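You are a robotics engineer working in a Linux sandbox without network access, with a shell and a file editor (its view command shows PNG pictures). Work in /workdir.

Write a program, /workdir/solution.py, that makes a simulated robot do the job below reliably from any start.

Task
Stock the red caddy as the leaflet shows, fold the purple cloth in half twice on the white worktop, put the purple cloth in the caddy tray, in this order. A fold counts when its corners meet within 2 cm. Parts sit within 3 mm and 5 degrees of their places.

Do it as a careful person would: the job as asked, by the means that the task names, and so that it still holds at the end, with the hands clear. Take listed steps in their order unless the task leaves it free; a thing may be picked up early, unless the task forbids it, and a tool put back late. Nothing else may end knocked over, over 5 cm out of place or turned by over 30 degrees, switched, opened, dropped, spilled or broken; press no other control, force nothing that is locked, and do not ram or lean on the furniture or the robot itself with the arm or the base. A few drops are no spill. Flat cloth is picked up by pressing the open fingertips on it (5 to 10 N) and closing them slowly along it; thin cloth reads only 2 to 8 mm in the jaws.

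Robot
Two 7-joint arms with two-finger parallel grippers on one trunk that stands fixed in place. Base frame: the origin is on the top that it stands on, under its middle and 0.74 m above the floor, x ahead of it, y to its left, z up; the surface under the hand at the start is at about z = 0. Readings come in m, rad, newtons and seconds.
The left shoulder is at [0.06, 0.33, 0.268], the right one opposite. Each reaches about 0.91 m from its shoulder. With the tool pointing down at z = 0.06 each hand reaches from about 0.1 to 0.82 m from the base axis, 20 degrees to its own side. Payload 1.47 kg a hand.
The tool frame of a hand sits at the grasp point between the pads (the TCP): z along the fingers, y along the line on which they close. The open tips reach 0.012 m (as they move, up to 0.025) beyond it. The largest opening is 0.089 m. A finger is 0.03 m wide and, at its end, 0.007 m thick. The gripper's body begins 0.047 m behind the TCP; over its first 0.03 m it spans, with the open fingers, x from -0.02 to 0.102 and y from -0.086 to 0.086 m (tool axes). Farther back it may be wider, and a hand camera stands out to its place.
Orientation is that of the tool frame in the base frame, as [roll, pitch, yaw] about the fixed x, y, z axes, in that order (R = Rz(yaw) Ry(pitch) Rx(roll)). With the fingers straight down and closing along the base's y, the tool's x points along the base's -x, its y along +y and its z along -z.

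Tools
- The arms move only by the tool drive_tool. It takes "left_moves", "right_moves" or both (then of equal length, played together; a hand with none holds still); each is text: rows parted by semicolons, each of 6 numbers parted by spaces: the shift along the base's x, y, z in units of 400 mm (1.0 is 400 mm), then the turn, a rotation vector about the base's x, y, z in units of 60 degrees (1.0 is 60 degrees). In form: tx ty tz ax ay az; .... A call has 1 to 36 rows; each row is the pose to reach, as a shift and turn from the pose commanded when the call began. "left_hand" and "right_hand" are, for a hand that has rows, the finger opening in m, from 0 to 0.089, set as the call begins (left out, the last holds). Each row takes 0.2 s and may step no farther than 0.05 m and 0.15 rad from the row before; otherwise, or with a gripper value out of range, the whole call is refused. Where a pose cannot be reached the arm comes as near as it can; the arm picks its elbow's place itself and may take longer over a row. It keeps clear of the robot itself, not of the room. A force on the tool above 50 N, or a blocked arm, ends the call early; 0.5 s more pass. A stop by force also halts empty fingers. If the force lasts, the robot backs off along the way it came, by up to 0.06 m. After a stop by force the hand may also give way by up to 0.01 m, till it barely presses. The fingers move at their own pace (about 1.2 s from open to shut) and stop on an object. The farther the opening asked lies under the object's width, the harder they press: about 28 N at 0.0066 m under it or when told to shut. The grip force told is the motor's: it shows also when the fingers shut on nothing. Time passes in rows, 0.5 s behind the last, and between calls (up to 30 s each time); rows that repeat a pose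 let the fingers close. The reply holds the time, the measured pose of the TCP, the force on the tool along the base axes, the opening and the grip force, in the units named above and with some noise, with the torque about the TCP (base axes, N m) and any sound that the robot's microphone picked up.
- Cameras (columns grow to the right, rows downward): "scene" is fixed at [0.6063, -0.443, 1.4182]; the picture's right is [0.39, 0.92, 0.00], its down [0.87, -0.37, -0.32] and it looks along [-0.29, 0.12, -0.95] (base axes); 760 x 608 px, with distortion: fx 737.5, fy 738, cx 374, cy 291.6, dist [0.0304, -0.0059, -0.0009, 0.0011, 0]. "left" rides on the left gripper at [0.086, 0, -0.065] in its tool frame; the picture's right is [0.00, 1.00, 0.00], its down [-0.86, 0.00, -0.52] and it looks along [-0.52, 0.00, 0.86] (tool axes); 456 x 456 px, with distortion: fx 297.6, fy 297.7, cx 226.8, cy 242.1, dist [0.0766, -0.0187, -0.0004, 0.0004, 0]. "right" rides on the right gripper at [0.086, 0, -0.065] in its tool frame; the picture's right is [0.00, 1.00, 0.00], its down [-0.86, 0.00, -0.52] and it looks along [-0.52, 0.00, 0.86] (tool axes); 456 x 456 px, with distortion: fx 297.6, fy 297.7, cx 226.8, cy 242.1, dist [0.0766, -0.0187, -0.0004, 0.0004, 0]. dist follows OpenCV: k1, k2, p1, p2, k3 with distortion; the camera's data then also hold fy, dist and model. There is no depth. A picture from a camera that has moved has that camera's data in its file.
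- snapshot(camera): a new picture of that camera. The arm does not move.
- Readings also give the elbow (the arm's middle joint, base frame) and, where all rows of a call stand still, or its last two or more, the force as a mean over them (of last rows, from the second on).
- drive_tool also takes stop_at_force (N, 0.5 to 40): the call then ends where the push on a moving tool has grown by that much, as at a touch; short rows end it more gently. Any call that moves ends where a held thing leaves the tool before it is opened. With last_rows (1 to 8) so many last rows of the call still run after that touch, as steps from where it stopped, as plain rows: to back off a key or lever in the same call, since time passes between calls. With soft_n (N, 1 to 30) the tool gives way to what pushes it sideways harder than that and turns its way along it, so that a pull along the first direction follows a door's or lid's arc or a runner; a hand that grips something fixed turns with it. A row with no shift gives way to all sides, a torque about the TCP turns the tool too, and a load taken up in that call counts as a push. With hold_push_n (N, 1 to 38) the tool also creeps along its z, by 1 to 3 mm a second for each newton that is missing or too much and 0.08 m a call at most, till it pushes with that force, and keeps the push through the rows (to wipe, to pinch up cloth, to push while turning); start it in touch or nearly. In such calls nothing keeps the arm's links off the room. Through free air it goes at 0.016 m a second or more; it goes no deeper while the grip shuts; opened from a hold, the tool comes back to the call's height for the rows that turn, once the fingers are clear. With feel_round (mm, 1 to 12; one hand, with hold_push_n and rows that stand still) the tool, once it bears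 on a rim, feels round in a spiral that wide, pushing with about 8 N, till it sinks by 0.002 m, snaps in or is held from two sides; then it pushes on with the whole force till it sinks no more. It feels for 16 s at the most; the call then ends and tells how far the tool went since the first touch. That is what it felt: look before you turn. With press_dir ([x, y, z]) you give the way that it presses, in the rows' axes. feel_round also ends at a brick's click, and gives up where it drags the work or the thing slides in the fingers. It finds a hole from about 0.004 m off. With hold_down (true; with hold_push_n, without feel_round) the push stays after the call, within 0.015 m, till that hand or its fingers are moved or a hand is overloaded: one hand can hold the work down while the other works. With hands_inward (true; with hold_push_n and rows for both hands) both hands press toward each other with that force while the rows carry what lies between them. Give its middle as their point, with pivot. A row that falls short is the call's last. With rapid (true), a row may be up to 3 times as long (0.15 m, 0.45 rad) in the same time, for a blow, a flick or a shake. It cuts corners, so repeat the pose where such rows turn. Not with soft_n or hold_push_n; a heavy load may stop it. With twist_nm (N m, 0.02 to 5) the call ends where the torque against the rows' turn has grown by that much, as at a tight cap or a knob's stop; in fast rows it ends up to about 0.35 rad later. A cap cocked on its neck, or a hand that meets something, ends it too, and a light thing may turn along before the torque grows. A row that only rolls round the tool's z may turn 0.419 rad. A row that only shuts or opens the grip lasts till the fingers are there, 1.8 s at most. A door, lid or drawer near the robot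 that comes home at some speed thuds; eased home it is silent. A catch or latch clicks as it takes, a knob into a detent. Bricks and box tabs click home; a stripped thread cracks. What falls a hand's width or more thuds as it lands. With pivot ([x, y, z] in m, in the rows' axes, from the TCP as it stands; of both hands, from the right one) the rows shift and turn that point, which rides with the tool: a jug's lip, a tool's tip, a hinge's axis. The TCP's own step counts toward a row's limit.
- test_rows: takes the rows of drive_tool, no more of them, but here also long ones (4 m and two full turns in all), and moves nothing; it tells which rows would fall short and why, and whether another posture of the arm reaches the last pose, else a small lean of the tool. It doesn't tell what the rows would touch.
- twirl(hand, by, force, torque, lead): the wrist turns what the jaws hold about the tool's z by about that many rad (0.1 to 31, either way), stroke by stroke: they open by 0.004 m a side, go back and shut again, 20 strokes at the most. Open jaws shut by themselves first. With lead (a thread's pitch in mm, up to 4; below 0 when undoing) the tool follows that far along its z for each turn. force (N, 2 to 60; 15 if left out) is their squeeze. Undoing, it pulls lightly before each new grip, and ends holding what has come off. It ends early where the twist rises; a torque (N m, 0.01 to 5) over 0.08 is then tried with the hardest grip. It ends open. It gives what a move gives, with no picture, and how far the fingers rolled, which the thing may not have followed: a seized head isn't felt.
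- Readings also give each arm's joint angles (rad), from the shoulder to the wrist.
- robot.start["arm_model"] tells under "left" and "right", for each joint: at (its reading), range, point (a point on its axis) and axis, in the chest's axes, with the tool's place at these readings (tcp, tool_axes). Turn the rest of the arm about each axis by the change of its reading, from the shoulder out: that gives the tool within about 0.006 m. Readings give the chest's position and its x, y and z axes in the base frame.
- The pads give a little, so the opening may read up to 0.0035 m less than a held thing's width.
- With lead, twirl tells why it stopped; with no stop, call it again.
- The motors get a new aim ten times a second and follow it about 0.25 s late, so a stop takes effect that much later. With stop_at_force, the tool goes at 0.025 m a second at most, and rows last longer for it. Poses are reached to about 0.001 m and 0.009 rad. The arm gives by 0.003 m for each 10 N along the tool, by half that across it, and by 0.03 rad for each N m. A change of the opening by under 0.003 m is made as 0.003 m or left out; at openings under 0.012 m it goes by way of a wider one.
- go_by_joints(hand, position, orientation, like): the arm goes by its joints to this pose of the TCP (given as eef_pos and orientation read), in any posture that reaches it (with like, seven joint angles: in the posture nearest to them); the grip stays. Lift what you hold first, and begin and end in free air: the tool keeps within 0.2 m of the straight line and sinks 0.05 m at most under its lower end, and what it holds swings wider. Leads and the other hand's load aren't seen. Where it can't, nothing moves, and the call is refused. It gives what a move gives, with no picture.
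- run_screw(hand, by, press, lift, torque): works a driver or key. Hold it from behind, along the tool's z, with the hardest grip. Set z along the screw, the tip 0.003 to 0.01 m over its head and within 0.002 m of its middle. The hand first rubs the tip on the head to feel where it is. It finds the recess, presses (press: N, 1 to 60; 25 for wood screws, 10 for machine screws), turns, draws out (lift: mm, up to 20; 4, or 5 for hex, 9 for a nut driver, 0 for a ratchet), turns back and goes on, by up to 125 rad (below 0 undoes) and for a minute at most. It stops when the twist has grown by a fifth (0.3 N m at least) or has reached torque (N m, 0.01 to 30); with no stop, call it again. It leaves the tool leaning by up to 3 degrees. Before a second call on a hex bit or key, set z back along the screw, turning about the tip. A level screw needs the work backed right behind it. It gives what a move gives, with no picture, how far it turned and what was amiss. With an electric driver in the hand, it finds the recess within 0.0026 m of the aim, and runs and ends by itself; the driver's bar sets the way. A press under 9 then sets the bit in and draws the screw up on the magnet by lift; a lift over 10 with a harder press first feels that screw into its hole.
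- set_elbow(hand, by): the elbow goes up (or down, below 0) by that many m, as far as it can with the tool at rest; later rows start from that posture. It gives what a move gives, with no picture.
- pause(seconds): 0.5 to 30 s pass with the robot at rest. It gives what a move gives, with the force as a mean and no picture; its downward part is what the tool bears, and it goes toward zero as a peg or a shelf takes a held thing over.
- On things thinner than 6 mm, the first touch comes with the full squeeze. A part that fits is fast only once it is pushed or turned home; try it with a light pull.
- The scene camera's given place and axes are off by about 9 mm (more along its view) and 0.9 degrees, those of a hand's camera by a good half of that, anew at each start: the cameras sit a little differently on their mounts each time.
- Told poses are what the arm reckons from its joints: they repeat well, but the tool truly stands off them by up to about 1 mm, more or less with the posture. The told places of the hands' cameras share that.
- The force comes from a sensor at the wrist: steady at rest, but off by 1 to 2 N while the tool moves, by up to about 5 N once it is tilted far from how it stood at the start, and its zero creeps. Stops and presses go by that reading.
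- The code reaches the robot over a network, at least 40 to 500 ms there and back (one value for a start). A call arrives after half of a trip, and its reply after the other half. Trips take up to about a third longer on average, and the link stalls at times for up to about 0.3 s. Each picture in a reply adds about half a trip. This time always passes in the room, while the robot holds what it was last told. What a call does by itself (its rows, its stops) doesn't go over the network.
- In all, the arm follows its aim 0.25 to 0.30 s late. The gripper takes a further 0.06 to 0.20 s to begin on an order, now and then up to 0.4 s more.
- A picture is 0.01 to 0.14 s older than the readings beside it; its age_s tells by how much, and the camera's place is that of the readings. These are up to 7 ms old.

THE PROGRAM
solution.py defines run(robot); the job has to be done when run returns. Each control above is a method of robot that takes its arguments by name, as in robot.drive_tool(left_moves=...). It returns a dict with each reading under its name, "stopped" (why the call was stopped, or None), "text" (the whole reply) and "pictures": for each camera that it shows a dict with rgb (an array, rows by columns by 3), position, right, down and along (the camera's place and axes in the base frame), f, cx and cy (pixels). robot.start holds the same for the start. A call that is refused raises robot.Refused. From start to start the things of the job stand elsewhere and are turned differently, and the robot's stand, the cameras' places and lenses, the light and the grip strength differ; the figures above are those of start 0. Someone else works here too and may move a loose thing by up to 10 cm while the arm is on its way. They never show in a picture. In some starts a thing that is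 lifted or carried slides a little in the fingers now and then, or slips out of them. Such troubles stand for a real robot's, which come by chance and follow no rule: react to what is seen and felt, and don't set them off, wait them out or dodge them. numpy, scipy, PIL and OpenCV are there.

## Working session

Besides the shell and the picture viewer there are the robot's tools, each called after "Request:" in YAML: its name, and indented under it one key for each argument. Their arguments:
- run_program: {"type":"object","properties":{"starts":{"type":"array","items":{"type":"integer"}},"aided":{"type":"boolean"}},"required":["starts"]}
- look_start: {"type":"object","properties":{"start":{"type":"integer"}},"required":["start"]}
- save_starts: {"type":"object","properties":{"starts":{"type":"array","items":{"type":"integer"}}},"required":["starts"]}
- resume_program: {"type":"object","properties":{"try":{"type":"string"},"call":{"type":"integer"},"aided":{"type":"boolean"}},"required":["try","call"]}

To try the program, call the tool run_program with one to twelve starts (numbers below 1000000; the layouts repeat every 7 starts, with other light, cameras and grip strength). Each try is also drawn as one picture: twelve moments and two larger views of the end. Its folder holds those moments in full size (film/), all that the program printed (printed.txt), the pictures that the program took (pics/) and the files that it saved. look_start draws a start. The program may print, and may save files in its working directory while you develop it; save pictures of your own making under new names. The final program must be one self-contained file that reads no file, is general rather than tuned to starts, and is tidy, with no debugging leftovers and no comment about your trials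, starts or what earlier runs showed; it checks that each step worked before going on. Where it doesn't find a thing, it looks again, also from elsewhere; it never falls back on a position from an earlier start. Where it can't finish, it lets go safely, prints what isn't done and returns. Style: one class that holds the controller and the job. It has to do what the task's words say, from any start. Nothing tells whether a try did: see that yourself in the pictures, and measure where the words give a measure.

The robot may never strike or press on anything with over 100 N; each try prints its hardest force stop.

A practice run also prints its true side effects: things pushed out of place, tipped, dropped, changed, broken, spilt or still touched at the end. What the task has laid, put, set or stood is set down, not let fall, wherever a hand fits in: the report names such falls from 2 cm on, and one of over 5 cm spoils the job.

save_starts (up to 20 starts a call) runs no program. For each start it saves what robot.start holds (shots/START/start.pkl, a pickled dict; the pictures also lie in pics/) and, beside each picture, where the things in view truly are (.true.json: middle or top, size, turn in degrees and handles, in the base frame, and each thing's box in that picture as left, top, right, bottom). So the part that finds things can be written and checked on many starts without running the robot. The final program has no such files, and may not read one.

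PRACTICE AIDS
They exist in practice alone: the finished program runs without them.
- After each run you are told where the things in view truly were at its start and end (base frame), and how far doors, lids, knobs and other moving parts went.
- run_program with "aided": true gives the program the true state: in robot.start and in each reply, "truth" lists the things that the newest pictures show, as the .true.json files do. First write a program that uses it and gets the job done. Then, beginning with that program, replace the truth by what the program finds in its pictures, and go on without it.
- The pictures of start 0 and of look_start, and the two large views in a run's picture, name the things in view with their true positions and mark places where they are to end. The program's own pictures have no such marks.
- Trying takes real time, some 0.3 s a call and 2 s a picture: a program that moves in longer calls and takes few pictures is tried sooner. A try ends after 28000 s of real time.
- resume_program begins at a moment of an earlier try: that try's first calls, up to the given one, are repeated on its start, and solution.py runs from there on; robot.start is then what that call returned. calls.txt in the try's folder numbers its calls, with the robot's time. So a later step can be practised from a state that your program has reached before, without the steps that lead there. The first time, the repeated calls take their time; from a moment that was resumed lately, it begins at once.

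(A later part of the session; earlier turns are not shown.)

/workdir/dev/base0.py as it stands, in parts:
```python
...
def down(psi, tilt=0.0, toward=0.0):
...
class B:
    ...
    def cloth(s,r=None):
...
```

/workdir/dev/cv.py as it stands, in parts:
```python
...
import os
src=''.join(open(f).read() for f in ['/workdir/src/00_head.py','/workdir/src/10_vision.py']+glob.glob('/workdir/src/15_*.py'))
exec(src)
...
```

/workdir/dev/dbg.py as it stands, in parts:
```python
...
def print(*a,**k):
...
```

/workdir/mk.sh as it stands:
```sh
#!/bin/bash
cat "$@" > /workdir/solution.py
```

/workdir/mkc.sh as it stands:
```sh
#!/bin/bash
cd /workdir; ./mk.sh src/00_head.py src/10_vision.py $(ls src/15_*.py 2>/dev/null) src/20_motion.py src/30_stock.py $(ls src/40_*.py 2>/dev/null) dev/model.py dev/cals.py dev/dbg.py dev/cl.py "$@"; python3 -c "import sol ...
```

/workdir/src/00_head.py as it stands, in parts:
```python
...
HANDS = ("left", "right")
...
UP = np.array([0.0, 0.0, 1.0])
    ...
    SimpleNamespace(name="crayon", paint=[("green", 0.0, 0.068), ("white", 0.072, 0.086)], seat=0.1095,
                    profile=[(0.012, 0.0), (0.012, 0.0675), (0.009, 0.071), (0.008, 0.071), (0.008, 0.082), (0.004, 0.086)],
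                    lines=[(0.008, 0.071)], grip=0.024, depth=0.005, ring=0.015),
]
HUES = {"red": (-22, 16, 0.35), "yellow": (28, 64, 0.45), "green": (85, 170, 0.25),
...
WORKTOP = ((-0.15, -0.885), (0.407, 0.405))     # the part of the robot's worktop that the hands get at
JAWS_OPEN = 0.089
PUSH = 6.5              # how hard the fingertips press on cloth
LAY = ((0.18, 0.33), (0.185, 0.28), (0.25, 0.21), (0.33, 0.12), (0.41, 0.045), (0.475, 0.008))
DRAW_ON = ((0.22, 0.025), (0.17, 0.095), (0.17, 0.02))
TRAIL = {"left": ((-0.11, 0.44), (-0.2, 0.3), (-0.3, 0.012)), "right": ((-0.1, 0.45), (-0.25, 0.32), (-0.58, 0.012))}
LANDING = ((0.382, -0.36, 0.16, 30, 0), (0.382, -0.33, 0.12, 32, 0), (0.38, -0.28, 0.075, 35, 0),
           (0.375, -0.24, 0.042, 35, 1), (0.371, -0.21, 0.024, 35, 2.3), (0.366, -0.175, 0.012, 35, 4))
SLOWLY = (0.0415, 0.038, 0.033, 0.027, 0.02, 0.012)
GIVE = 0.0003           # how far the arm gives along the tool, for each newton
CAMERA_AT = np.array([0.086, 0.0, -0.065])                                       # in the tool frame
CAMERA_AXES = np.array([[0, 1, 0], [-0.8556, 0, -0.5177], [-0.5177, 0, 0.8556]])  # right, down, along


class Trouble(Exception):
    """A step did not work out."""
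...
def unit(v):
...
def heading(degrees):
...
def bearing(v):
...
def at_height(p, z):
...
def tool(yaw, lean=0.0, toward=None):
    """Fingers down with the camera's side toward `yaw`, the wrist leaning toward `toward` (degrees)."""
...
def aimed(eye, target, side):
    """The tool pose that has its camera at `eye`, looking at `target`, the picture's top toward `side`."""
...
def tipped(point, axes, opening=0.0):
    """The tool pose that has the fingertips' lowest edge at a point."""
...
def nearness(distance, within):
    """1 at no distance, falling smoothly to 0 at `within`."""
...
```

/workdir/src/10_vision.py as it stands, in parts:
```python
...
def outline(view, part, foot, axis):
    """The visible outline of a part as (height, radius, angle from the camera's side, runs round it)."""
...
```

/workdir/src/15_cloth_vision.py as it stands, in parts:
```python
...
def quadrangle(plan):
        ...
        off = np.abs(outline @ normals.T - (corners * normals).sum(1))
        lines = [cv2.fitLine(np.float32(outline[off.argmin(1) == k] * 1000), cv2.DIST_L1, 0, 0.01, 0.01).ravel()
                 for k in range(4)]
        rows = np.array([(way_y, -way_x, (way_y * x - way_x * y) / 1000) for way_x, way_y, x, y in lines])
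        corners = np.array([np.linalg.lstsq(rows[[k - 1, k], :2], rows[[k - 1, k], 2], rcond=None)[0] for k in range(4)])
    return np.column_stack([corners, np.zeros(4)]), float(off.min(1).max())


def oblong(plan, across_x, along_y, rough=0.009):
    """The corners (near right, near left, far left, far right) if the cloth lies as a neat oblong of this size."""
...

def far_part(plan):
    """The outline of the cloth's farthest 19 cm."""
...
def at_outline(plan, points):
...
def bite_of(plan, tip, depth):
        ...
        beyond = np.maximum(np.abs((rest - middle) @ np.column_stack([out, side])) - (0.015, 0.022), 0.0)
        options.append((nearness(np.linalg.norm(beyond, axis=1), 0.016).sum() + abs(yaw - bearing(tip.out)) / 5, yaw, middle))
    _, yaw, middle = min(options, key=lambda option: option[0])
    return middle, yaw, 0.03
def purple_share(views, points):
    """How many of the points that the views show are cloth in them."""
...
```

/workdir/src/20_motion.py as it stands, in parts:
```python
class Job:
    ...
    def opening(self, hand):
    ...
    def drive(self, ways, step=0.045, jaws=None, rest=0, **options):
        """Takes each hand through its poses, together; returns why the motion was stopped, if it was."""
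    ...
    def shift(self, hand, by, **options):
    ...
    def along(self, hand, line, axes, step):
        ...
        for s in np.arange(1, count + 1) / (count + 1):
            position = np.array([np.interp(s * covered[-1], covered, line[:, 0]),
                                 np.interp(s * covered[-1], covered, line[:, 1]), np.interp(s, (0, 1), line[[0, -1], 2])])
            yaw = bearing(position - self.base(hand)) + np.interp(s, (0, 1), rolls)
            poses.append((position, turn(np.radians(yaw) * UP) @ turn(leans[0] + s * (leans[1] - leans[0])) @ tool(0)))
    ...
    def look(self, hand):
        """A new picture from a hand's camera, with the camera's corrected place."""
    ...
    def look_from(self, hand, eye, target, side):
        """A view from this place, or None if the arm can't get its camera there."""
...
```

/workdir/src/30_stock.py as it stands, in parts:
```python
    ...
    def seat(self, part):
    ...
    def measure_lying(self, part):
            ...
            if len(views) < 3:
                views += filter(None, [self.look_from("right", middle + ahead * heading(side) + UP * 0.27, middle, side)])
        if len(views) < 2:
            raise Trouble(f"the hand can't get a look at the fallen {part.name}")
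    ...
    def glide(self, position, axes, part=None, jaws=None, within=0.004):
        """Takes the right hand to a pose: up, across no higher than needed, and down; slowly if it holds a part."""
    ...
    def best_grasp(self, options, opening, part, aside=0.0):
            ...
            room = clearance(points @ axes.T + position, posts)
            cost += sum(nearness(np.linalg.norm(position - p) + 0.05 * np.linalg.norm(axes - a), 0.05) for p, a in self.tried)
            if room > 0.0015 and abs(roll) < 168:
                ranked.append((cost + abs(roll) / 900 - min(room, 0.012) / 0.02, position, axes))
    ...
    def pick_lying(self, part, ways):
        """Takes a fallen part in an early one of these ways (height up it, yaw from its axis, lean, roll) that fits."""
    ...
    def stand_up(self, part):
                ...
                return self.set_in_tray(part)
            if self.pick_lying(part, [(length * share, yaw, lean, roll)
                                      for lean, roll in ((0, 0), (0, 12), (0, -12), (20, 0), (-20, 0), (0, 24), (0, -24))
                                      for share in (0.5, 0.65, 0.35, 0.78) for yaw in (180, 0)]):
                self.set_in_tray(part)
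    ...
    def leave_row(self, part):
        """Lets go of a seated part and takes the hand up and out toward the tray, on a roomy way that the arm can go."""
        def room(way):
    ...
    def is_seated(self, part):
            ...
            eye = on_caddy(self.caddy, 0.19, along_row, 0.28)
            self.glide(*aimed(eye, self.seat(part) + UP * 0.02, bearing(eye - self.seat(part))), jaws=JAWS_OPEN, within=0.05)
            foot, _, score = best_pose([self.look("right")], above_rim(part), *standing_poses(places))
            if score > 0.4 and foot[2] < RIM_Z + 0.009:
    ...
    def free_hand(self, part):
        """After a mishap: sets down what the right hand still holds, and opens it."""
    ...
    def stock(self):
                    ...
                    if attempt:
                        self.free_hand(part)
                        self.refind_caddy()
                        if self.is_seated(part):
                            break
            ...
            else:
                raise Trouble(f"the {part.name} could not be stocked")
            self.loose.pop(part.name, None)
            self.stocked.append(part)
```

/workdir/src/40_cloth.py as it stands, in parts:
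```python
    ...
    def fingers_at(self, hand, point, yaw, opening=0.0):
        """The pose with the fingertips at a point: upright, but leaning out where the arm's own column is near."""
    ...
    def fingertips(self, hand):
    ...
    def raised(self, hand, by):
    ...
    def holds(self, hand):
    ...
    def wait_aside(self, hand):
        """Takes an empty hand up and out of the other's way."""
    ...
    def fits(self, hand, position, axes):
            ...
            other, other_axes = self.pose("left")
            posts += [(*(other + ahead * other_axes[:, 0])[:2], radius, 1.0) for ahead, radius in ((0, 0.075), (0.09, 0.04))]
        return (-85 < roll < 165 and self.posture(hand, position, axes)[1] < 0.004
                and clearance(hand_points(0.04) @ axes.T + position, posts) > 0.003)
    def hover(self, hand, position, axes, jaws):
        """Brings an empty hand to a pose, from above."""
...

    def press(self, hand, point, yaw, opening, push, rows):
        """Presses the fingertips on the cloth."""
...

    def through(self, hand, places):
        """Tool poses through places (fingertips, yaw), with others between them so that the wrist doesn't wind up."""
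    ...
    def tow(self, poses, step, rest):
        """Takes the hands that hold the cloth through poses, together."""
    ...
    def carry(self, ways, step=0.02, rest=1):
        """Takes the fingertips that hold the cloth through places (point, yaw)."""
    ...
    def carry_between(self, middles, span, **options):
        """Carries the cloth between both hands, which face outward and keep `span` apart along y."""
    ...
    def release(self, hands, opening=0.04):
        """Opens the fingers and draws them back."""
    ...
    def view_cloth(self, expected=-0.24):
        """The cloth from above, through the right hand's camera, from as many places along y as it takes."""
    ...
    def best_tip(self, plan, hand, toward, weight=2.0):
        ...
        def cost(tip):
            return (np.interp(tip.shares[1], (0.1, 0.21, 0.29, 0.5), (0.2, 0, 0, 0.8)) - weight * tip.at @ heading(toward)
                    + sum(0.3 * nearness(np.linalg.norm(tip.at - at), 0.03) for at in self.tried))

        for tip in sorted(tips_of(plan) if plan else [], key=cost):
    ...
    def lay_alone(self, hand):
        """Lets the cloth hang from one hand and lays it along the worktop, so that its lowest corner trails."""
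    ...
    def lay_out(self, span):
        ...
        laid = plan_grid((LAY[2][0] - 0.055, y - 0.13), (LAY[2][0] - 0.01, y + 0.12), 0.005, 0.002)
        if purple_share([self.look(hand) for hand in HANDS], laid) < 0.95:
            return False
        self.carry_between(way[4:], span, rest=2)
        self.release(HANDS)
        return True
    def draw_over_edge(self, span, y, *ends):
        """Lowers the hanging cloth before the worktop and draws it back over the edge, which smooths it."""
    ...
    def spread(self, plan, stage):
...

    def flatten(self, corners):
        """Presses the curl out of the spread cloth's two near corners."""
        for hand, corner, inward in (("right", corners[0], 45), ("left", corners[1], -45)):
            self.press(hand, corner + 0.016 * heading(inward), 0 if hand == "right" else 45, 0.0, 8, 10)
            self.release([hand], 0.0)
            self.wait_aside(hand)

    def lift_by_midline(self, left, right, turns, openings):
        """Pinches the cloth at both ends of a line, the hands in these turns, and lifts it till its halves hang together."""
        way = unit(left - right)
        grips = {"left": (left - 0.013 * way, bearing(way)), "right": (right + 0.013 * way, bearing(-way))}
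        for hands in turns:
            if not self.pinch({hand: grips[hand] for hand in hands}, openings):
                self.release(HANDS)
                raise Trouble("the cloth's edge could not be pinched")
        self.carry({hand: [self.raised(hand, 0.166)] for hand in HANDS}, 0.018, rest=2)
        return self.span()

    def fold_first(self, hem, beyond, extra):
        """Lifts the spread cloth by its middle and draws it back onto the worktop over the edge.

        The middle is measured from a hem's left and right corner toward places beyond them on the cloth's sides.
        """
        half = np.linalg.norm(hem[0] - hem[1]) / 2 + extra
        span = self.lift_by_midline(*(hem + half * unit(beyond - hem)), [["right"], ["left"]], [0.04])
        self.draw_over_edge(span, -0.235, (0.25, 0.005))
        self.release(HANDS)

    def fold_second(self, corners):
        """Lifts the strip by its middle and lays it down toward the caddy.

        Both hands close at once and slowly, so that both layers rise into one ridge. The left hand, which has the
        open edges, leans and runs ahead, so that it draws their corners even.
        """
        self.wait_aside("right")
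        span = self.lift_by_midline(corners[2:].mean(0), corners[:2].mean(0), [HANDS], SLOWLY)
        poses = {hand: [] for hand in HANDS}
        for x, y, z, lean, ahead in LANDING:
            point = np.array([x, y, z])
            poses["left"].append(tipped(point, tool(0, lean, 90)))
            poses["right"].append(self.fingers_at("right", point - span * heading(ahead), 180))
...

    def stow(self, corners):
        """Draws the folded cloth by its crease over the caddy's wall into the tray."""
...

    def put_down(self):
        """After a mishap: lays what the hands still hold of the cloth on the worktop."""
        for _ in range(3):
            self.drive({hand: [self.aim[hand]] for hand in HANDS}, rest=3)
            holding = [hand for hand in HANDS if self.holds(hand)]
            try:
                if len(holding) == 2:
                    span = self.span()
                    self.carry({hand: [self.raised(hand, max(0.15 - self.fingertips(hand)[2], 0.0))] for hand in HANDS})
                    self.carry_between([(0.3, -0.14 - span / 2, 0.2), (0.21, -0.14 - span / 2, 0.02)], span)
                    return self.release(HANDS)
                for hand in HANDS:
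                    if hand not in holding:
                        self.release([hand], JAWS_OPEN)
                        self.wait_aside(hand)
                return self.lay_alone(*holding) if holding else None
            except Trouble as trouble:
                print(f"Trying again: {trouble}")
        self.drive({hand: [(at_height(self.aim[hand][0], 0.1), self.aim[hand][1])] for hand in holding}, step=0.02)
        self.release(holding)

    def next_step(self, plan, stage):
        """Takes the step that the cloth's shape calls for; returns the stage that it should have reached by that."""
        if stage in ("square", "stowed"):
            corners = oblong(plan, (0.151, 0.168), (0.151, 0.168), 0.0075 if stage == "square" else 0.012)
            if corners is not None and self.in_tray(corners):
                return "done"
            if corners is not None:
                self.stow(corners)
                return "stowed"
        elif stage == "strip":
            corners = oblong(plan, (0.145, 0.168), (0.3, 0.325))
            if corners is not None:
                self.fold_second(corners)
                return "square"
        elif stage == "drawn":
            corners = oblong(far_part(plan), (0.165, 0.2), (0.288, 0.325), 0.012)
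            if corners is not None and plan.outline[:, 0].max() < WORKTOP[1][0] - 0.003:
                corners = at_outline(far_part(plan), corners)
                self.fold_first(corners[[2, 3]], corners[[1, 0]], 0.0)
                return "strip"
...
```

View /workdir/v/a.png

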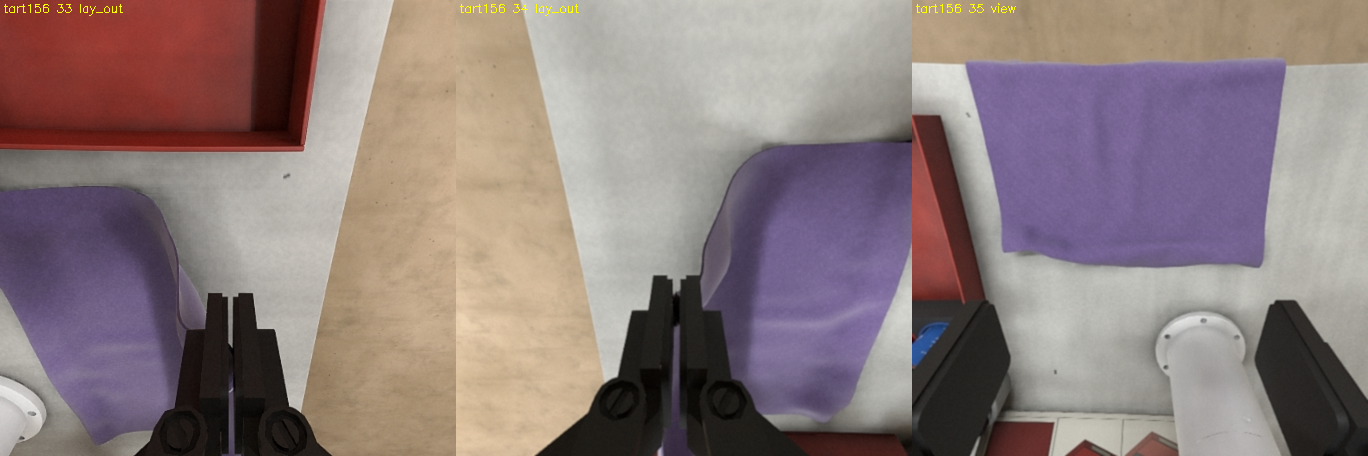

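```bash
cd /workdir && mkdir -p bak/src_096 && cp src/*.py bak/src_096/ && python3 - <<'EOF'
import re
def sub(f,a,b):
    s=open(f).read(); assert s.count(a)==1,(f,a,s.count(a)); open(f,'w').write(s.replace(a,b))
F='src/40_cloth.py'
s=open(F).read()
a=s.index("    def press(self, hand, point"); b=s.index("    def through(self")
s=s[:a]+'''    def bear_down(self, hand, push=PUSH, rows=3):
        """Lowers the fingertips till they touch and then presses with them."""
        self.shift(hand, -UP * 0.026, step=0.005, stop_at_force=4)
        self.shift(hand, np.zeros(3), rest=rows, hold_push_n=push)

    def close_on(self, hands, openings):
        """Shuts the pressing fingers by way of these openings; returns whether every hand caught the cloth."""
        for width in (*openings, 0.0):
            self.drive({hand: [self.aim[hand]] for hand in hands}, jaws=dict.fromkeys(hands, width),
                       rest=0 if width else 5, hold_push_n=PUSH)
        return all(self.holds(hand) for hand in hands)

    def pinch(self, grips, openings=(0.04,)):
        """Presses the open fingertips on the cloth at (point, yaw) and closes them; returns whether all caught it."""
        for hand, (point, yaw) in grips.items():
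            self.hover(hand, *self.fingers_at(hand, at_height(point, 0.014), yaw, openings[0]), openings[0])
            self.bear_down(hand)
        return self.close_on(grips, openings[1:])

    def pinch_deeper(self):
        """Pinches again, more widely, over the ridge that both hands have raised; returns whether it has two layers."""
        self.drive({hand: [(self.aim[hand][0] + UP * 0.006, self.aim[hand][1])] for hand in HANDS})
        self.drive({hand: [self.aim[hand]] for hand in HANDS}, jaws=dict.fromkeys(HANDS, WIDE_PINCH[0]))
        for hand in HANDS:
            self.bear_down(hand)
        self.close_on(HANDS, WIDE_PINCH[1:])
        return all(TWO_LAYERS[0] < self.opening(hand) < TWO_LAYERS[1] for hand in HANDS)

'''+s[b:]
a=s.index("    def flatten(self"); b=s.index("    def stow(self")
s=s[:a]+'''    def flatten(self, corners):
        """Presses the curl out of the spread cloth's two near corners."""
        for hand, corner, inward, yaw in (("right", corners[0], 45, 0), ("left", corners[1], -45, 45)):
            self.hover(hand, *self.fingers_at(hand, at_height(corner + 0.016 * heading(inward), 0.014), yaw), 0.0)
            self.bear_down(hand, 8, 10)
            self.release([hand], 0.0)
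            self.wait_aside(hand)

    def lift_ridge(self, caught):
        """Lifts the cloth that both hands have caught, till its halves hang together; returns the hands' distance."""
        if not caught:
            self.release(HANDS)
            raise Trouble("the cloth's edge could not be pinched")
        self.carry({hand: [self.raised(hand, 0.166)] for hand in HANDS}, 0.018, rest=2)
        return self.span()

    def fold_first(self, hem, beyond, extra):
        """Lifts the spread cloth by its middle and draws it back onto the worktop over the edge.

        The middle is measured from a hem's left and right corner toward places beyond them on the cloth's sides.
        """
        half = np.linalg.norm(hem[0] - hem[1]) / 2 + extra
        grips = grips_across(*(hem + half * unit(beyond - hem)))
        span = self.lift_ridge(all(self.pinch({hand: grips[hand]}) for hand in ("right", "left")))
        self.draw_over_edge(span, -0.235, (0.25, 0.005))
        self.release(HANDS)

    def fold_second(self, corners):
        """Lifts the strip by its middle and lays it down toward the caddy.

        Both hands close at once, slowly and at least twice, so that both layers rise into one ridge. The left hand,
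        which has the open edges, leans and runs ahead, so that it draws their corners even.
        """
        self.wait_aside("right")
        self.pinch(grips_across(corners[2:].mean(0), corners[:2].mean(0)), NARROW_PINCH)
        span = self.lift_ridge(any(self.pinch_deeper() for _ in range(4)))
        poses = {hand: [] for hand in HANDS}
        for x, y, z, lean, ahead in LANDING:
            point = np.array([x, y, z])
            poses["left"].append(tipped(point, tool(0, lean, 90)))
            poses["right"].append(self.fingers_at("right", point - span * heading(ahead), 180))
        self.tow({hand: way[:1] for hand, way in poses.items()}, 0.02, 4)
        self.tow({hand: way[1:] for hand, way in poses.items()}, 0.012, 2)
        self.release(HANDS, 0.022)

'''+s[b:]
a=s.index("    def put_down(self")
s=s[:a]+'''    def put_down(self):
        """After a mishap: lays what a hand still holds of the cloth on the worktop."""
        self.drive({hand: [self.aim[hand]] for hand in HANDS}, rest=3)
        holder = next((hand for hand in ("right", "left") if self.holds(hand)), None)
        for hand in HANDS:
            if hand != holder:
                self.release([hand], 0.06)
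                self.wait_aside(hand)
        if holder is not None:
            try:
                self.lay_alone(holder)
            except Trouble as trouble:
                print(f"Setting the cloth down where it is: {trouble}")
                self.shift(holder, UP * (0.03 - self.fingertips(holder)[2]), step=0.005, stop_at_force=3)
                self.release([holder])

    def next_step(self, plan, stage):
        """Takes the step that the cloth's shape calls for; returns the stage that it should have reached by that."""
        if stage in ("square", "stowed"):
            corners = oblong(plan, (0.135, 0.19), (0.135, 0.19), 0.028)
            if corners is not None and self.in_tray(corners):
                return "done"
            if corners is not None:
                self.stow(corners)
                return "stowed"
        elif stage == "strip":
            corners = oblong(plan, (0.14, 0.178), (0.295, 0.335), 0.016)
            if corners is not None:
                self.fold_second(corners)
                return "square"
        elif stage == "drawn":
            corners = oblong(far_part(plan), (0.165, 0.2), (0.288, 0.325), 0.012)
            if corners is not None and 0.35 < plan.outline[:, 0].max() < WORKTOP[1][0] - 0.003:
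                corners = at_outline(far_part(plan), corners)
                self.fold_first(corners[[2, 3]], corners[[1, 0]], 0.0)
                return "strip"
        elif stage in ("found", "laid"):
            corners = oblong(plan, (0.19, 0.25), (0.3, 0.325), 0.009)
            if corners is not None:
                self.flatten(corners)
            elif stage == "laid":
                corners = untucked(plan, oblong(plan, (0.19, 0.25), (0.295, 0.325), 0.025))
            if corners is not None:
                self.fold_first(corners[[1, 0]], corners[[2, 3]], 0.002)
                return "strip"
        return self.spread(plan, stage)

    def fold_and_stow(self):
        """Looks at the cloth before every step, till it lies folded in the tray."""
        stage, failed, self.tried = "found", False, []
        for _ in range(16):
            self.wait_aside("left")
            plan = self.view_cloth({"stowed": 0.1, "drawn": -0.3, "rough": -0.3}.get(stage, -0.24))
            if plan is None:
                raise Trouble("the cloth was not found")
            try:
                stage, failed, self.tried = self.next_step(plan, stage), False, []
            except Trouble as trouble:
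                print(f"Trying again: {trouble}")
                if failed or any(self.holds(hand) for hand in HANDS):
                    stage = "heap"
                failed = True
                self.put_down()
            if stage == "done":
                if oblong(plan, (0.145, 0.177), (0.145, 0.177), 0.016) is None:
                    raise Trouble("the cloth lies in the tray, but its corners don't seem to meet")
                return
        raise Trouble("the cloth could not be folded and laid in the tray")
'''
open(F,'w').write(s)
sub(F,'''        if purple_share([self.look(hand) for hand in HANDS], laid) < 0.95:
            return False
''','''        if purple_share([self.look(hand) for hand in HANDS], laid) < 0.95:
            self.carry_between([(0.3, y, 0.34)], span, step=0.025)
            return False
''')
V='src/15_cloth_vision.py'
sub(V,'def oblong(plan, across_x, along_y, rough=0.009):','def oblong(plan, across_x, along_y, rough):')
sub(V,'''def far_part(plan):''','''def untucked(plan, corners):
    """These corners, if any, with the near ones where they would lie if none of the near hem were tucked under."""
    if corners is not None:
        way = unit(corners[2:].mean(0) - corners[:2].mean(0))
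        corners[:2] += np.outer(np.percentile(plan.outline @ way, 8) - corners[:2] @ way, way)
    return corners


def grips_across(left, right):
    """Where and facing which way the hands pinch the cloth just inside both ends of a line."""
    way = unit(left - right)
    return {"left": (left - 0.013 * way, bearing(way)), "right": (right + 0.013 * way, bearing(-way))}


def far_part(plan):''')
sub(V,'''        lines = [cv2.fitLine(np.float32(outline[off.argmin(1) == k] * 1000), cv2.DIST_L1, 0, 0.01, 0.01).ravel()
                 for k in range(4)]
''','''        sides = [np.float32(outline[off.argmin(1) == k] * 1000) for k in range(4)]
        if min(map(len, sides)) < 2:
            break
        lines = [cv2.fitLine(side, cv2.DIST_L1, 0, 0.01, 0.01).ravel() for side in sides]
''')
H='src/00_head.py'
s=open(H).read()
a=s.index("PUSH = 6.5"); b=s.index("GIVE = ")
s=s[:a]+'''PUSH = 6.5              # how hard the fingertips press on cloth
# The openings that the fingers go through to raise a ridge in the strip, and then to draw its lower layer in.
NARROW_PINCH = (0.0415, 0.038, 0.033, 0.027, 0.02, 0.012)
WIDE_PINCH = (0.052, 0.0485, 0.0435, 0.0375, 0.0305, 0.0235, 0.0165, 0.012)
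TWO_LAYERS = (0.0033, 0.0075)   # what the jaws read on a ridge of both layers
# The fingertips' ways: (x, z) to lay the hanging cloth out and to draw it onto the worktop, (y, z) to trail it from
# one hand, and (x, y, z, lean, how far ahead of the right hand) for the left hand to lay the second fold down.
LAY = ((0.18, 0.33), (0.185, 0.28), (0.25, 0.21), (0.33, 0.12), (0.41, 0.045), (0.475, 0.008))
DRAW_ON = ((0.22, 0.025), (0.17, 0.095), (0.17, 0.02))
TRAIL = {"left": ((-0.11, 0.44), (-0.2, 0.3), (-0.3, 0.012)), "right": ((-0.1, 0.45), (-0.25, 0.32), (-0.58, 0.012))}
LANDING = ((0.382, -0.36, 0.16, 30, 0), (0.382, -0.33, 0.12, 32, 0), (0.38, -0.28, 0.075, 35, 0),
           (0.375, -0.24, 0.042, 35, 1), (0.371, -0.21, 0.024, 35, 2.3), (0.366, -0.175, 0.012, 35, 4))
'''+s[b:]
open(H,'w').write(s)
sub('src/30_stock.py','''            else:
                raise Trouble(f"the {part.name} could not be stocked")''','''            else:
                self.free_hand(part)
                raise Trouble(f"the {part.name} could not be stocked")''')
EOF
awk 'length>120{print FILENAME":"FNR": "length}' src/*.py; cat src/10_vision.py | head -150
```

```text
src/00_head.py:29: 124
src/15_cloth_vision.py:64: 121
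src/15_cloth_vision.py:112: 126
src/20_motion.py:140: 122
src/30_stock.py:138: 122
src/30_stock.py:225: 126
src/30_stock.py:347: 121
src/30_stock.py:420: 121
src/30_stock.py:440: 125
src/40_cloth.py:39: 125
src/40_cloth.py:142: 122
# ---------------------------------------------------------------- pictures

def view_of(picture, mount, opening, white):
    """A hand camera's picture, balanced to the worktop's `white`, with its lens and corrected place."""
    told_axes = Rotation.from_matrix(np.column_stack([picture[k] for k in ("right", "down", "along")])).as_matrix()
    view = SimpleNamespace(
        rgb=np.asarray(picture["rgb"], np.float32) / np.float32(white),
        focal=np.array([picture["f"], picture["fy"]]), middle=np.array([picture["cx"], picture["cy"]]),
        dist=np.array(picture["dist"], float), told=(np.array(picture["position"], float), told_axes))
    remount(view, mount)
    covered = np.zeros(view.rgb.shape[:2], np.uint8)
    for low, high in hand_boxes(opening)[:6]:
        corners = np.stack(np.meshgrid(*zip(low, high)), -1).reshape(-1, 3)
        pixels = project(view, view.told[0] + (corners - CAMERA_AT) @ CAMERA_AXES.T @ told_axes.T)
        cv2.fillConvexPoly(covered, cv2.convexHull(pixels.astype(np.int32)), 1)
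    view.free = cv2.dilate(covered, np.ones((11, 11), np.uint8)) == 0
    view.free[[0, 1, -2, -1], :] = view.free[:, [0, 1, -2, -1]] = False
    hue, tint, light = cv2.split(cv2.cvtColor(cv2.GaussianBlur(view.rgb, (0, 0), 0.8), cv2.COLOR_RGB2HSV))
    view.masks = {name: ((hue - low) % 360 < high - low) & (tint > least) & (light > 0.1)
                  for name, (low, high, least) in HUES.items()}
    low, high, least = HUES["purple"]
    glaring = (hue > low) & (hue < high + 15) & (tint > least / 2) & (light > 0.6)
    view.masks["purple"] |= cv2.erode(np.uint8(glaring), np.ones((5, 5), np.uint8)) > 0
    view.masks["black"] = (light < 0.42) & (tint < 0.45)
    view.masks["white"] = (light > 0.4) & (tint < 0.3) & ~view.masks["purple"]
    return view


def remount(view, mount):
    """Sets a view's camera off its told place by `mount`: a shift and a turn in the camera's axes."""
    view.eye = view.told[0] + view.told[1] @ mount[:3]
    view.axes = view.told[1] @ turn(mount[3:])


def project(view, points):
    ahead = (points - view.eye) @ view.axes
    depth = np.maximum(ahead[..., 2], 1e-3)
    x, y = np.clip(ahead[..., 0] / depth, -9, 9), np.clip(ahead[..., 1] / depth, -9, 9)
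    k1, k2, p1, p2 = view.dist[:4]
    square = np.minimum(x * x + y * y, 1.6)
    gain = 1 + k1 * square + k2 * square ** 2
    return np.stack([x * gain + 2 * p1 * x * y + p2 * (square + 2 * x * x),
                     y * gain + 2 * p2 * x * y + p1 * (square + 2 * y * y)], -1) * view.focal + view.middle


def pick(image, pixels):
    """The image's nearest values at the pixels; beyond its border, the border's."""
    column = np.clip(np.rint(pixels[..., 0]), 0, image.shape[1] - 1).astype(np.intp)
    row = np.clip(np.rint(pixels[..., 1]), 0, image.shape[0] - 1).astype(np.intp)
    return image[row, column]


def sample(image, pixels):
    """The image's interpolated values at a two-dimensional array of pixels."""
    return cv2.remap(np.asarray(image, np.float32), pixels.astype(np.float32), None, cv2.INTER_LINEAR,
                     borderMode=cv2.BORDER_REPLICATE)


def plan_grid(low, high, step, z):
    """Level points: x grows with the row and y with the column."""
    x, y = np.meshgrid(np.arange(low[0], high[0], step), np.arange(low[1], high[1], step), indexing="ij")
    return np.dstack([x, y, np.full_like(x, z)])


def white_of(view):
    """The colour of the bare worktop in a view that shows enough of it."""
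    pixels = project(view, plan_grid((0.0, -0.8), (0.38, 0.38), 0.01, 0.0))
    colours = pick(view.rgb, pixels)[pick(view.free, pixels)]
    plain = colours[colours.min(1) > 0.62 * colours.max(1)]
    return np.median(plain[plain.sum(1) >= np.percentile(plain.sum(1), 50)], axis=0)


def peak(curves):
    """Where each row is highest, to a fraction of a step, and how high."""
    best = np.clip(curves.argmax(1), 1, curves.shape[1] - 2)
    before, top, after = (curves[np.arange(len(curves)), best + k] for k in (-1, 0, 1))
    return best + np.clip(0.5 * (before - after) / np.minimum(before - 2 * top + after, -1e-9), -1, 1), top


def across(view, points, tangents):
    """The pixels of points on curves, and the curves' normals in the picture."""
    pixels = project(view, points)
    along = unit(project(view, points + 1e-3 * tangents) - pixels)
    return pixels, np.stack([along[..., 1], -along[..., 0]], -1)


# ---------------------------------------------------------------- the caddy

def rough_caddy(view):
    """(x, y, yaw) of the caddy from its red tray beside its dark row of sockets, or None."""
    step = 0.006
    grid = plan_grid((-0.2, -0.6), (0.6, 0.6), step, 0.025)
    pixels = project(view, grid)
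    red, dark, white = (np.float32(pick(view.masks[name] & view.free, pixels)) for name in ("red", "black", "white"))
    offsets = plan_grid((-0.3, -0.3), (0.301, 0.301), step, 0.0)
    best = (0.0, None)
    for yaw in range(-180, 180, 4):
        x, y = offsets @ heading(yaw), np.abs(offsets @ heading(yaw + 90))
        tray = np.float32((x > TRAY[0]) & (x < TRAY[1]) & (y < TRAY[3]))
        row = np.float32((np.abs(x) < TRAY[0]) & (y < TRAY[3]))
        score = sum(cv2.filter2D(image, -1, kernel, borderType=cv2.BORDER_CONSTANT)
                    for image, kernel in ((red - white, tray), (dark - white - red / 2, row))) / tray.sum()
        at = np.unravel_index(score.argmax(), score.shape)
        if score[at] > best[0]:
            best = (score[at], np.r_[grid[at][:2], yaw])
    return best[1] if best[0] > 0.5 else None


def rim_points(caddy, parts, out=0.0):
    """Points on the sockets' rims (or `out` beyond them), except where neighbouring rims touch."""
    angles = np.radians([a for a in range(0, 360, 6) if abs(a % 180 - 90) > 22])
    return np.concatenate([on_caddy(caddy, np.multiply.outer(np.cos(angles), part.ring + out),
                                    part.seat + np.multiply.outer(np.sin(angles), part.ring + out), RIM_Z)
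                           for part in parts])


def match_rims(view, caddy, parts, spread):
    """The caddy's place, within `spread` of the given one, at which the rims show best; and how well."""
    grid = plan_grid(caddy[:2] - 0.2, caddy[:2] + 0.2, 0.001, RIM_Z)
    pixels = project(view, grid)
    light = cv2.GaussianBlur(sample(view.rgb.max(2), pixels), (0, 0), 0.8)
    ridge = cv2.morphologyEx(light, cv2.MORPH_TOPHAT, cv2.getStructuringElement(cv2.MORPH_ELLIPSE, (7, 7)))
    ridge = np.minimum(ridge / 0.12, 1.0) * pick(view.free, pixels)
    shifts = plan_grid((-spread, -spread), (spread, spread), 0.001, 0.0).reshape(-1, 3)
    best = (-1.0, None)
    for yaw in caddy[2] + np.arange(-400 * spread, 400 * spread + 0.1, 1.0):
        cells = (rim_points(np.r_[caddy[:2], yaw], parts) + shifts[:, None] - grid[0, 0]) / 0.001
        scores = pick(ridge, cells[..., 1::-1]).mean(1)
        if scores.max() > best[0]:
            best = (scores.max(), np.r_[caddy[:2] + shifts[scores.argmax(), :2], yaw])
    return best[1], best[0]


def measure_rims(view, caddy, parts, hidden=None):
    """Which of the rim points show clearly, and the pixels at which they truly lie."""
    step = 0.00025
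    outs = np.arange(-18, 19) * step
    pixels = project(view, rim_points(caddy, parts, outs))
    slope = ndimage.gaussian_filter1d(sample(view.rgb.max(2), pixels), 1.5, axis=1, order=1)
    (inner, rise), (outer, fall) = peak(slope[:, :21]), peak(-slope[:, 16:])
    outer += 16
    clear = pick(view.free if hidden is None else view.free & ~hidden, pixels).all(1)
    good = np.flatnonzero(clear & (np.minimum(rise, fall) > 0.006) & (np.abs((outer - inner) * step - 0.003) < 0.0012))
    share = ((inner + outer)[good] / 2 / (len(outs) - 1))[:, None]
    return good, pixels[good, 0] * (1 - share) + pixels[good, -1] * share


def rim_misses(view, caddy, parts, good, pixels):
    """How far, in pixels across the rims, the measured points lie from the modelled ones."""
    points = rim_points(caddy, parts)[good]
```

```bash
cd /workdir && python3 - <<'EOF'
def sub(f,a,b):
    s=open(f).read(); assert s.count(a)==1,(f,a,s.count(a)); open(f,'w').write(s.replace(a,b))
F='src/40_cloth.py'
sub(F,'''    def pinch_deeper(self):
        """Pinches again, more widely, over the ridge that both hands have raised; returns whether it has two layers."""
        self.drive({hand: [(self.aim[hand][0] + UP * 0.006, self.aim[hand][1])] for hand in HANDS})
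        self.drive({hand: [self.aim[hand]] for hand in HANDS}, jaws=dict.fromkeys(HANDS, WIDE_PINCH[0]))
        for hand in HANDS:
            self.bear_down(hand)
        self.close_on(HANDS, WIDE_PINCH[1:])
        return all(TWO_LAYERS[0] < self.opening(hand) < TWO_LAYERS[1] for hand in HANDS)
''','''    def pinch_deeper(self):
        """Pinches again, more widely, over the ridge that both hands have raised, till it has both layers in it."""
        for widest in WIDE_PINCHES:
            self.drive({hand: [(self.aim[hand][0] + UP * 0.006, self.aim[hand][1])] for hand in HANDS})
            self.drive({hand: [self.aim[hand]] for hand in HANDS}, jaws=dict.fromkeys(HANDS, widest))
            for hand in HANDS:
                self.bear_down(hand)
            caught = self.close_on(HANDS, 0.012 + (widest - 0.012) * np.array(CLOSING))
            if all(TWO_LAYERS[0] < self.opening(hand) < TWO_LAYERS[1] for hand in HANDS):
                break
        return caught
''')
sub(F,"span = self.lift_ridge(any(self.pinch_deeper() for _ in range(4)))","span = self.lift_ridge(self.pinch_deeper())")
H='src/00_head.py'
sub(H,'''# The openings that the fingers go through to raise a ridge in the strip, and then to draw its lower layer in.
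NARROW_PINCH = (0.0415, 0.038, 0.033, 0.027, 0.02, 0.012)
WIDE_PINCH = (0.052, 0.0485, 0.0435, 0.0375, 0.0305, 0.0235, 0.0165, 0.012)
''','''NARROW_PINCH = (0.0415, 0.038, 0.033, 0.027, 0.02, 0.012)   # the fingers' openings while they raise a ridge
WIDE_PINCHES = (0.052, 0.056, 0.048, 0.058, 0.052)          # how far they open over it, one try after another
CLOSING = (0.912, 0.788, 0.638, 0.462, 0.288, 0.112, 0.0)   # the shares of that way that are left as they close again
''')
sub(H,'''                    profile=[(0.012, 0.0), (0.012, 0.0675), (0.009, 0.071), (0.008, 0.071), (0.008, 0.082), (0.004, 0.086)],
''','''                    profile=[(0.012, 0.0), (0.012, 0.0675), (0.009, 0.071), (0.008, 0.071), (0.008, 0.082),
                             (0.004, 0.086)],
''')
V='src/15_cloth_vision.py'
sub(V,"        corners = np.array([np.linalg.lstsq(rows[[k - 1, k], :2], rows[[k - 1, k], 2], rcond=None)[0] for k in range(4)])\n",
"        corners = np.array([np.linalg.pinv(rows[[k - 1, k], :2]) @ rows[[k - 1, k], 2] for k in range(4)])\n")
sub(V,"        options.append((nearness(np.linalg.norm(beyond, axis=1), 0.016).sum() + abs(yaw - bearing(tip.out)) / 5, yaw, middle))\n",
"        crowding = nearness(np.linalg.norm(beyond, axis=1), 0.016).sum()\n        options.append((crowding + abs(yaw - bearing(tip.out)) / 5, yaw, middle))\n")
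sub('src/20_motion.py','''            position = np.array([np.interp(s * covered[-1], covered, line[:, 0]),
                                 np.interp(s * covered[-1], covered, line[:, 1]), np.interp(s, (0, 1), line[[0, -1], 2])])
''','''            position = at_height([np.interp(s * covered[-1], covered, line[:, k]) for k in (0, 1)],
                                 np.interp(s, (0, 1), line[[0, -1], 2]))
''')
S='src/30_stock.py'
sub(S,'''                views += filter(None, [self.look_from("right", middle + ahead * heading(side) + UP * 0.27, middle, side)])
''','''                eye = middle + ahead * heading(side) + UP * 0.27
                views += filter(None, [self.look_from("right", eye, middle, side)])
''')
sub(S,'''            cost += sum(nearness(np.linalg.norm(position - p) + 0.05 * np.linalg.norm(axes - a), 0.05) for p, a in self.tried)
''','''            cost += sum(nearness(np.linalg.norm(position - at) + 0.05 * np.linalg.norm(axes - turned), 0.05)
                        for at, turned in self.tried)
''')
sub(S,'''            if self.pick_lying(part, [(length * share, yaw, lean, roll)
                                      for lean, roll in ((0, 0), (0, 12), (0, -12), (20, 0), (-20, 0), (0, 24), (0, -24))
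''','''            tilts = (0, 0), (0, 12), (0, -12), (20, 0), (-20, 0), (0, 24), (0, -24)
            if self.pick_lying(part, [(length * share, yaw, lean, roll) for lean, roll in tilts
''')
sub(S,"Lets go of a seated part and takes the hand up and out toward the tray, on a roomy way that the arm can go.","Lets go of a seated part and takes the hand up and out toward the tray, on the roomiest way it can go.")
sub(S,'''            self.glide(*aimed(eye, self.seat(part) + UP * 0.02, bearing(eye - self.seat(part))), jaws=JAWS_OPEN, within=0.05)
''','''            pose = aimed(eye, self.seat(part) + UP * 0.02, bearing(eye - self.seat(part)))
            self.glide(*pose, jaws=JAWS_OPEN, within=0.05)
''')
sub(F,'''            posts += [(*(other + ahead * other_axes[:, 0])[:2], radius, 1.0) for ahead, radius in ((0, 0.075), (0.09, 0.04))]
''','''            posts += [(*other[:2], 0.075, 1.0), (*(other + 0.09 * other_axes[:, 0])[:2], 0.04, 1.0)]
''')
sub(F,'''            return (np.interp(tip.shares[1], (0.1, 0.21, 0.29, 0.5), (0.2, 0, 0, 0.8)) - weight * tip.at @ heading(toward)
                    + sum(0.3 * nearness(np.linalg.norm(tip.at - at), 0.03) for at in self.tried))
''','''            unlike = np.interp(tip.shares[1], (0.1, 0.21, 0.29, 0.5), (0.2, 0, 0, 0.8))
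            tried = sum(0.3 * nearness(np.linalg.norm(tip.at - at), 0.03) for at in self.tried)
            return unlike + tried - weight * tip.at @ heading(toward)
''')
EOF
./mk.sh src/*.py; awk 'length>120{print FILENAME":"FNR": "length}' src/*.py; python3 -c "import solution"; python3 -m pyflakes solution.py 2>&1 | head; grep -n "self.press\|SLOWLY\|CLOTH\b" solution.py; ls runs/096_start1257 | head -8; head -c 1500 runs/096_start1257/printed.txt; head -5 runs/096_start1257/calls.txt | cut -c1-250; ls runs/096_start1257/pics | head -5
```

```text
python3.13: No module named pyflakes
37:CLOTH = 0.31            # the cloth's side
calls.txt
film
film.png
log.txt
pics
printed.txt
s000_left.pkl
s001_left.pkl
1 2.6 s go_by_joints
2 6.7 s go_by_joints
3 6.8 s snapshot
4 7.0 s snapshot
5 8.9 s go_by_joints
000_left.json
000_left.png
000_right.json
000_right.png
000_scene.json
```

```bash
cd /workdir && sed -i '/^CLOTH = 0.31/d' src/00_head.py && ./mk.sh src/*.py && python3 -c "import solution" && cp solution.py bak/solution_097.py && wc -l solution.py
```

```text
1801 solution.py
```

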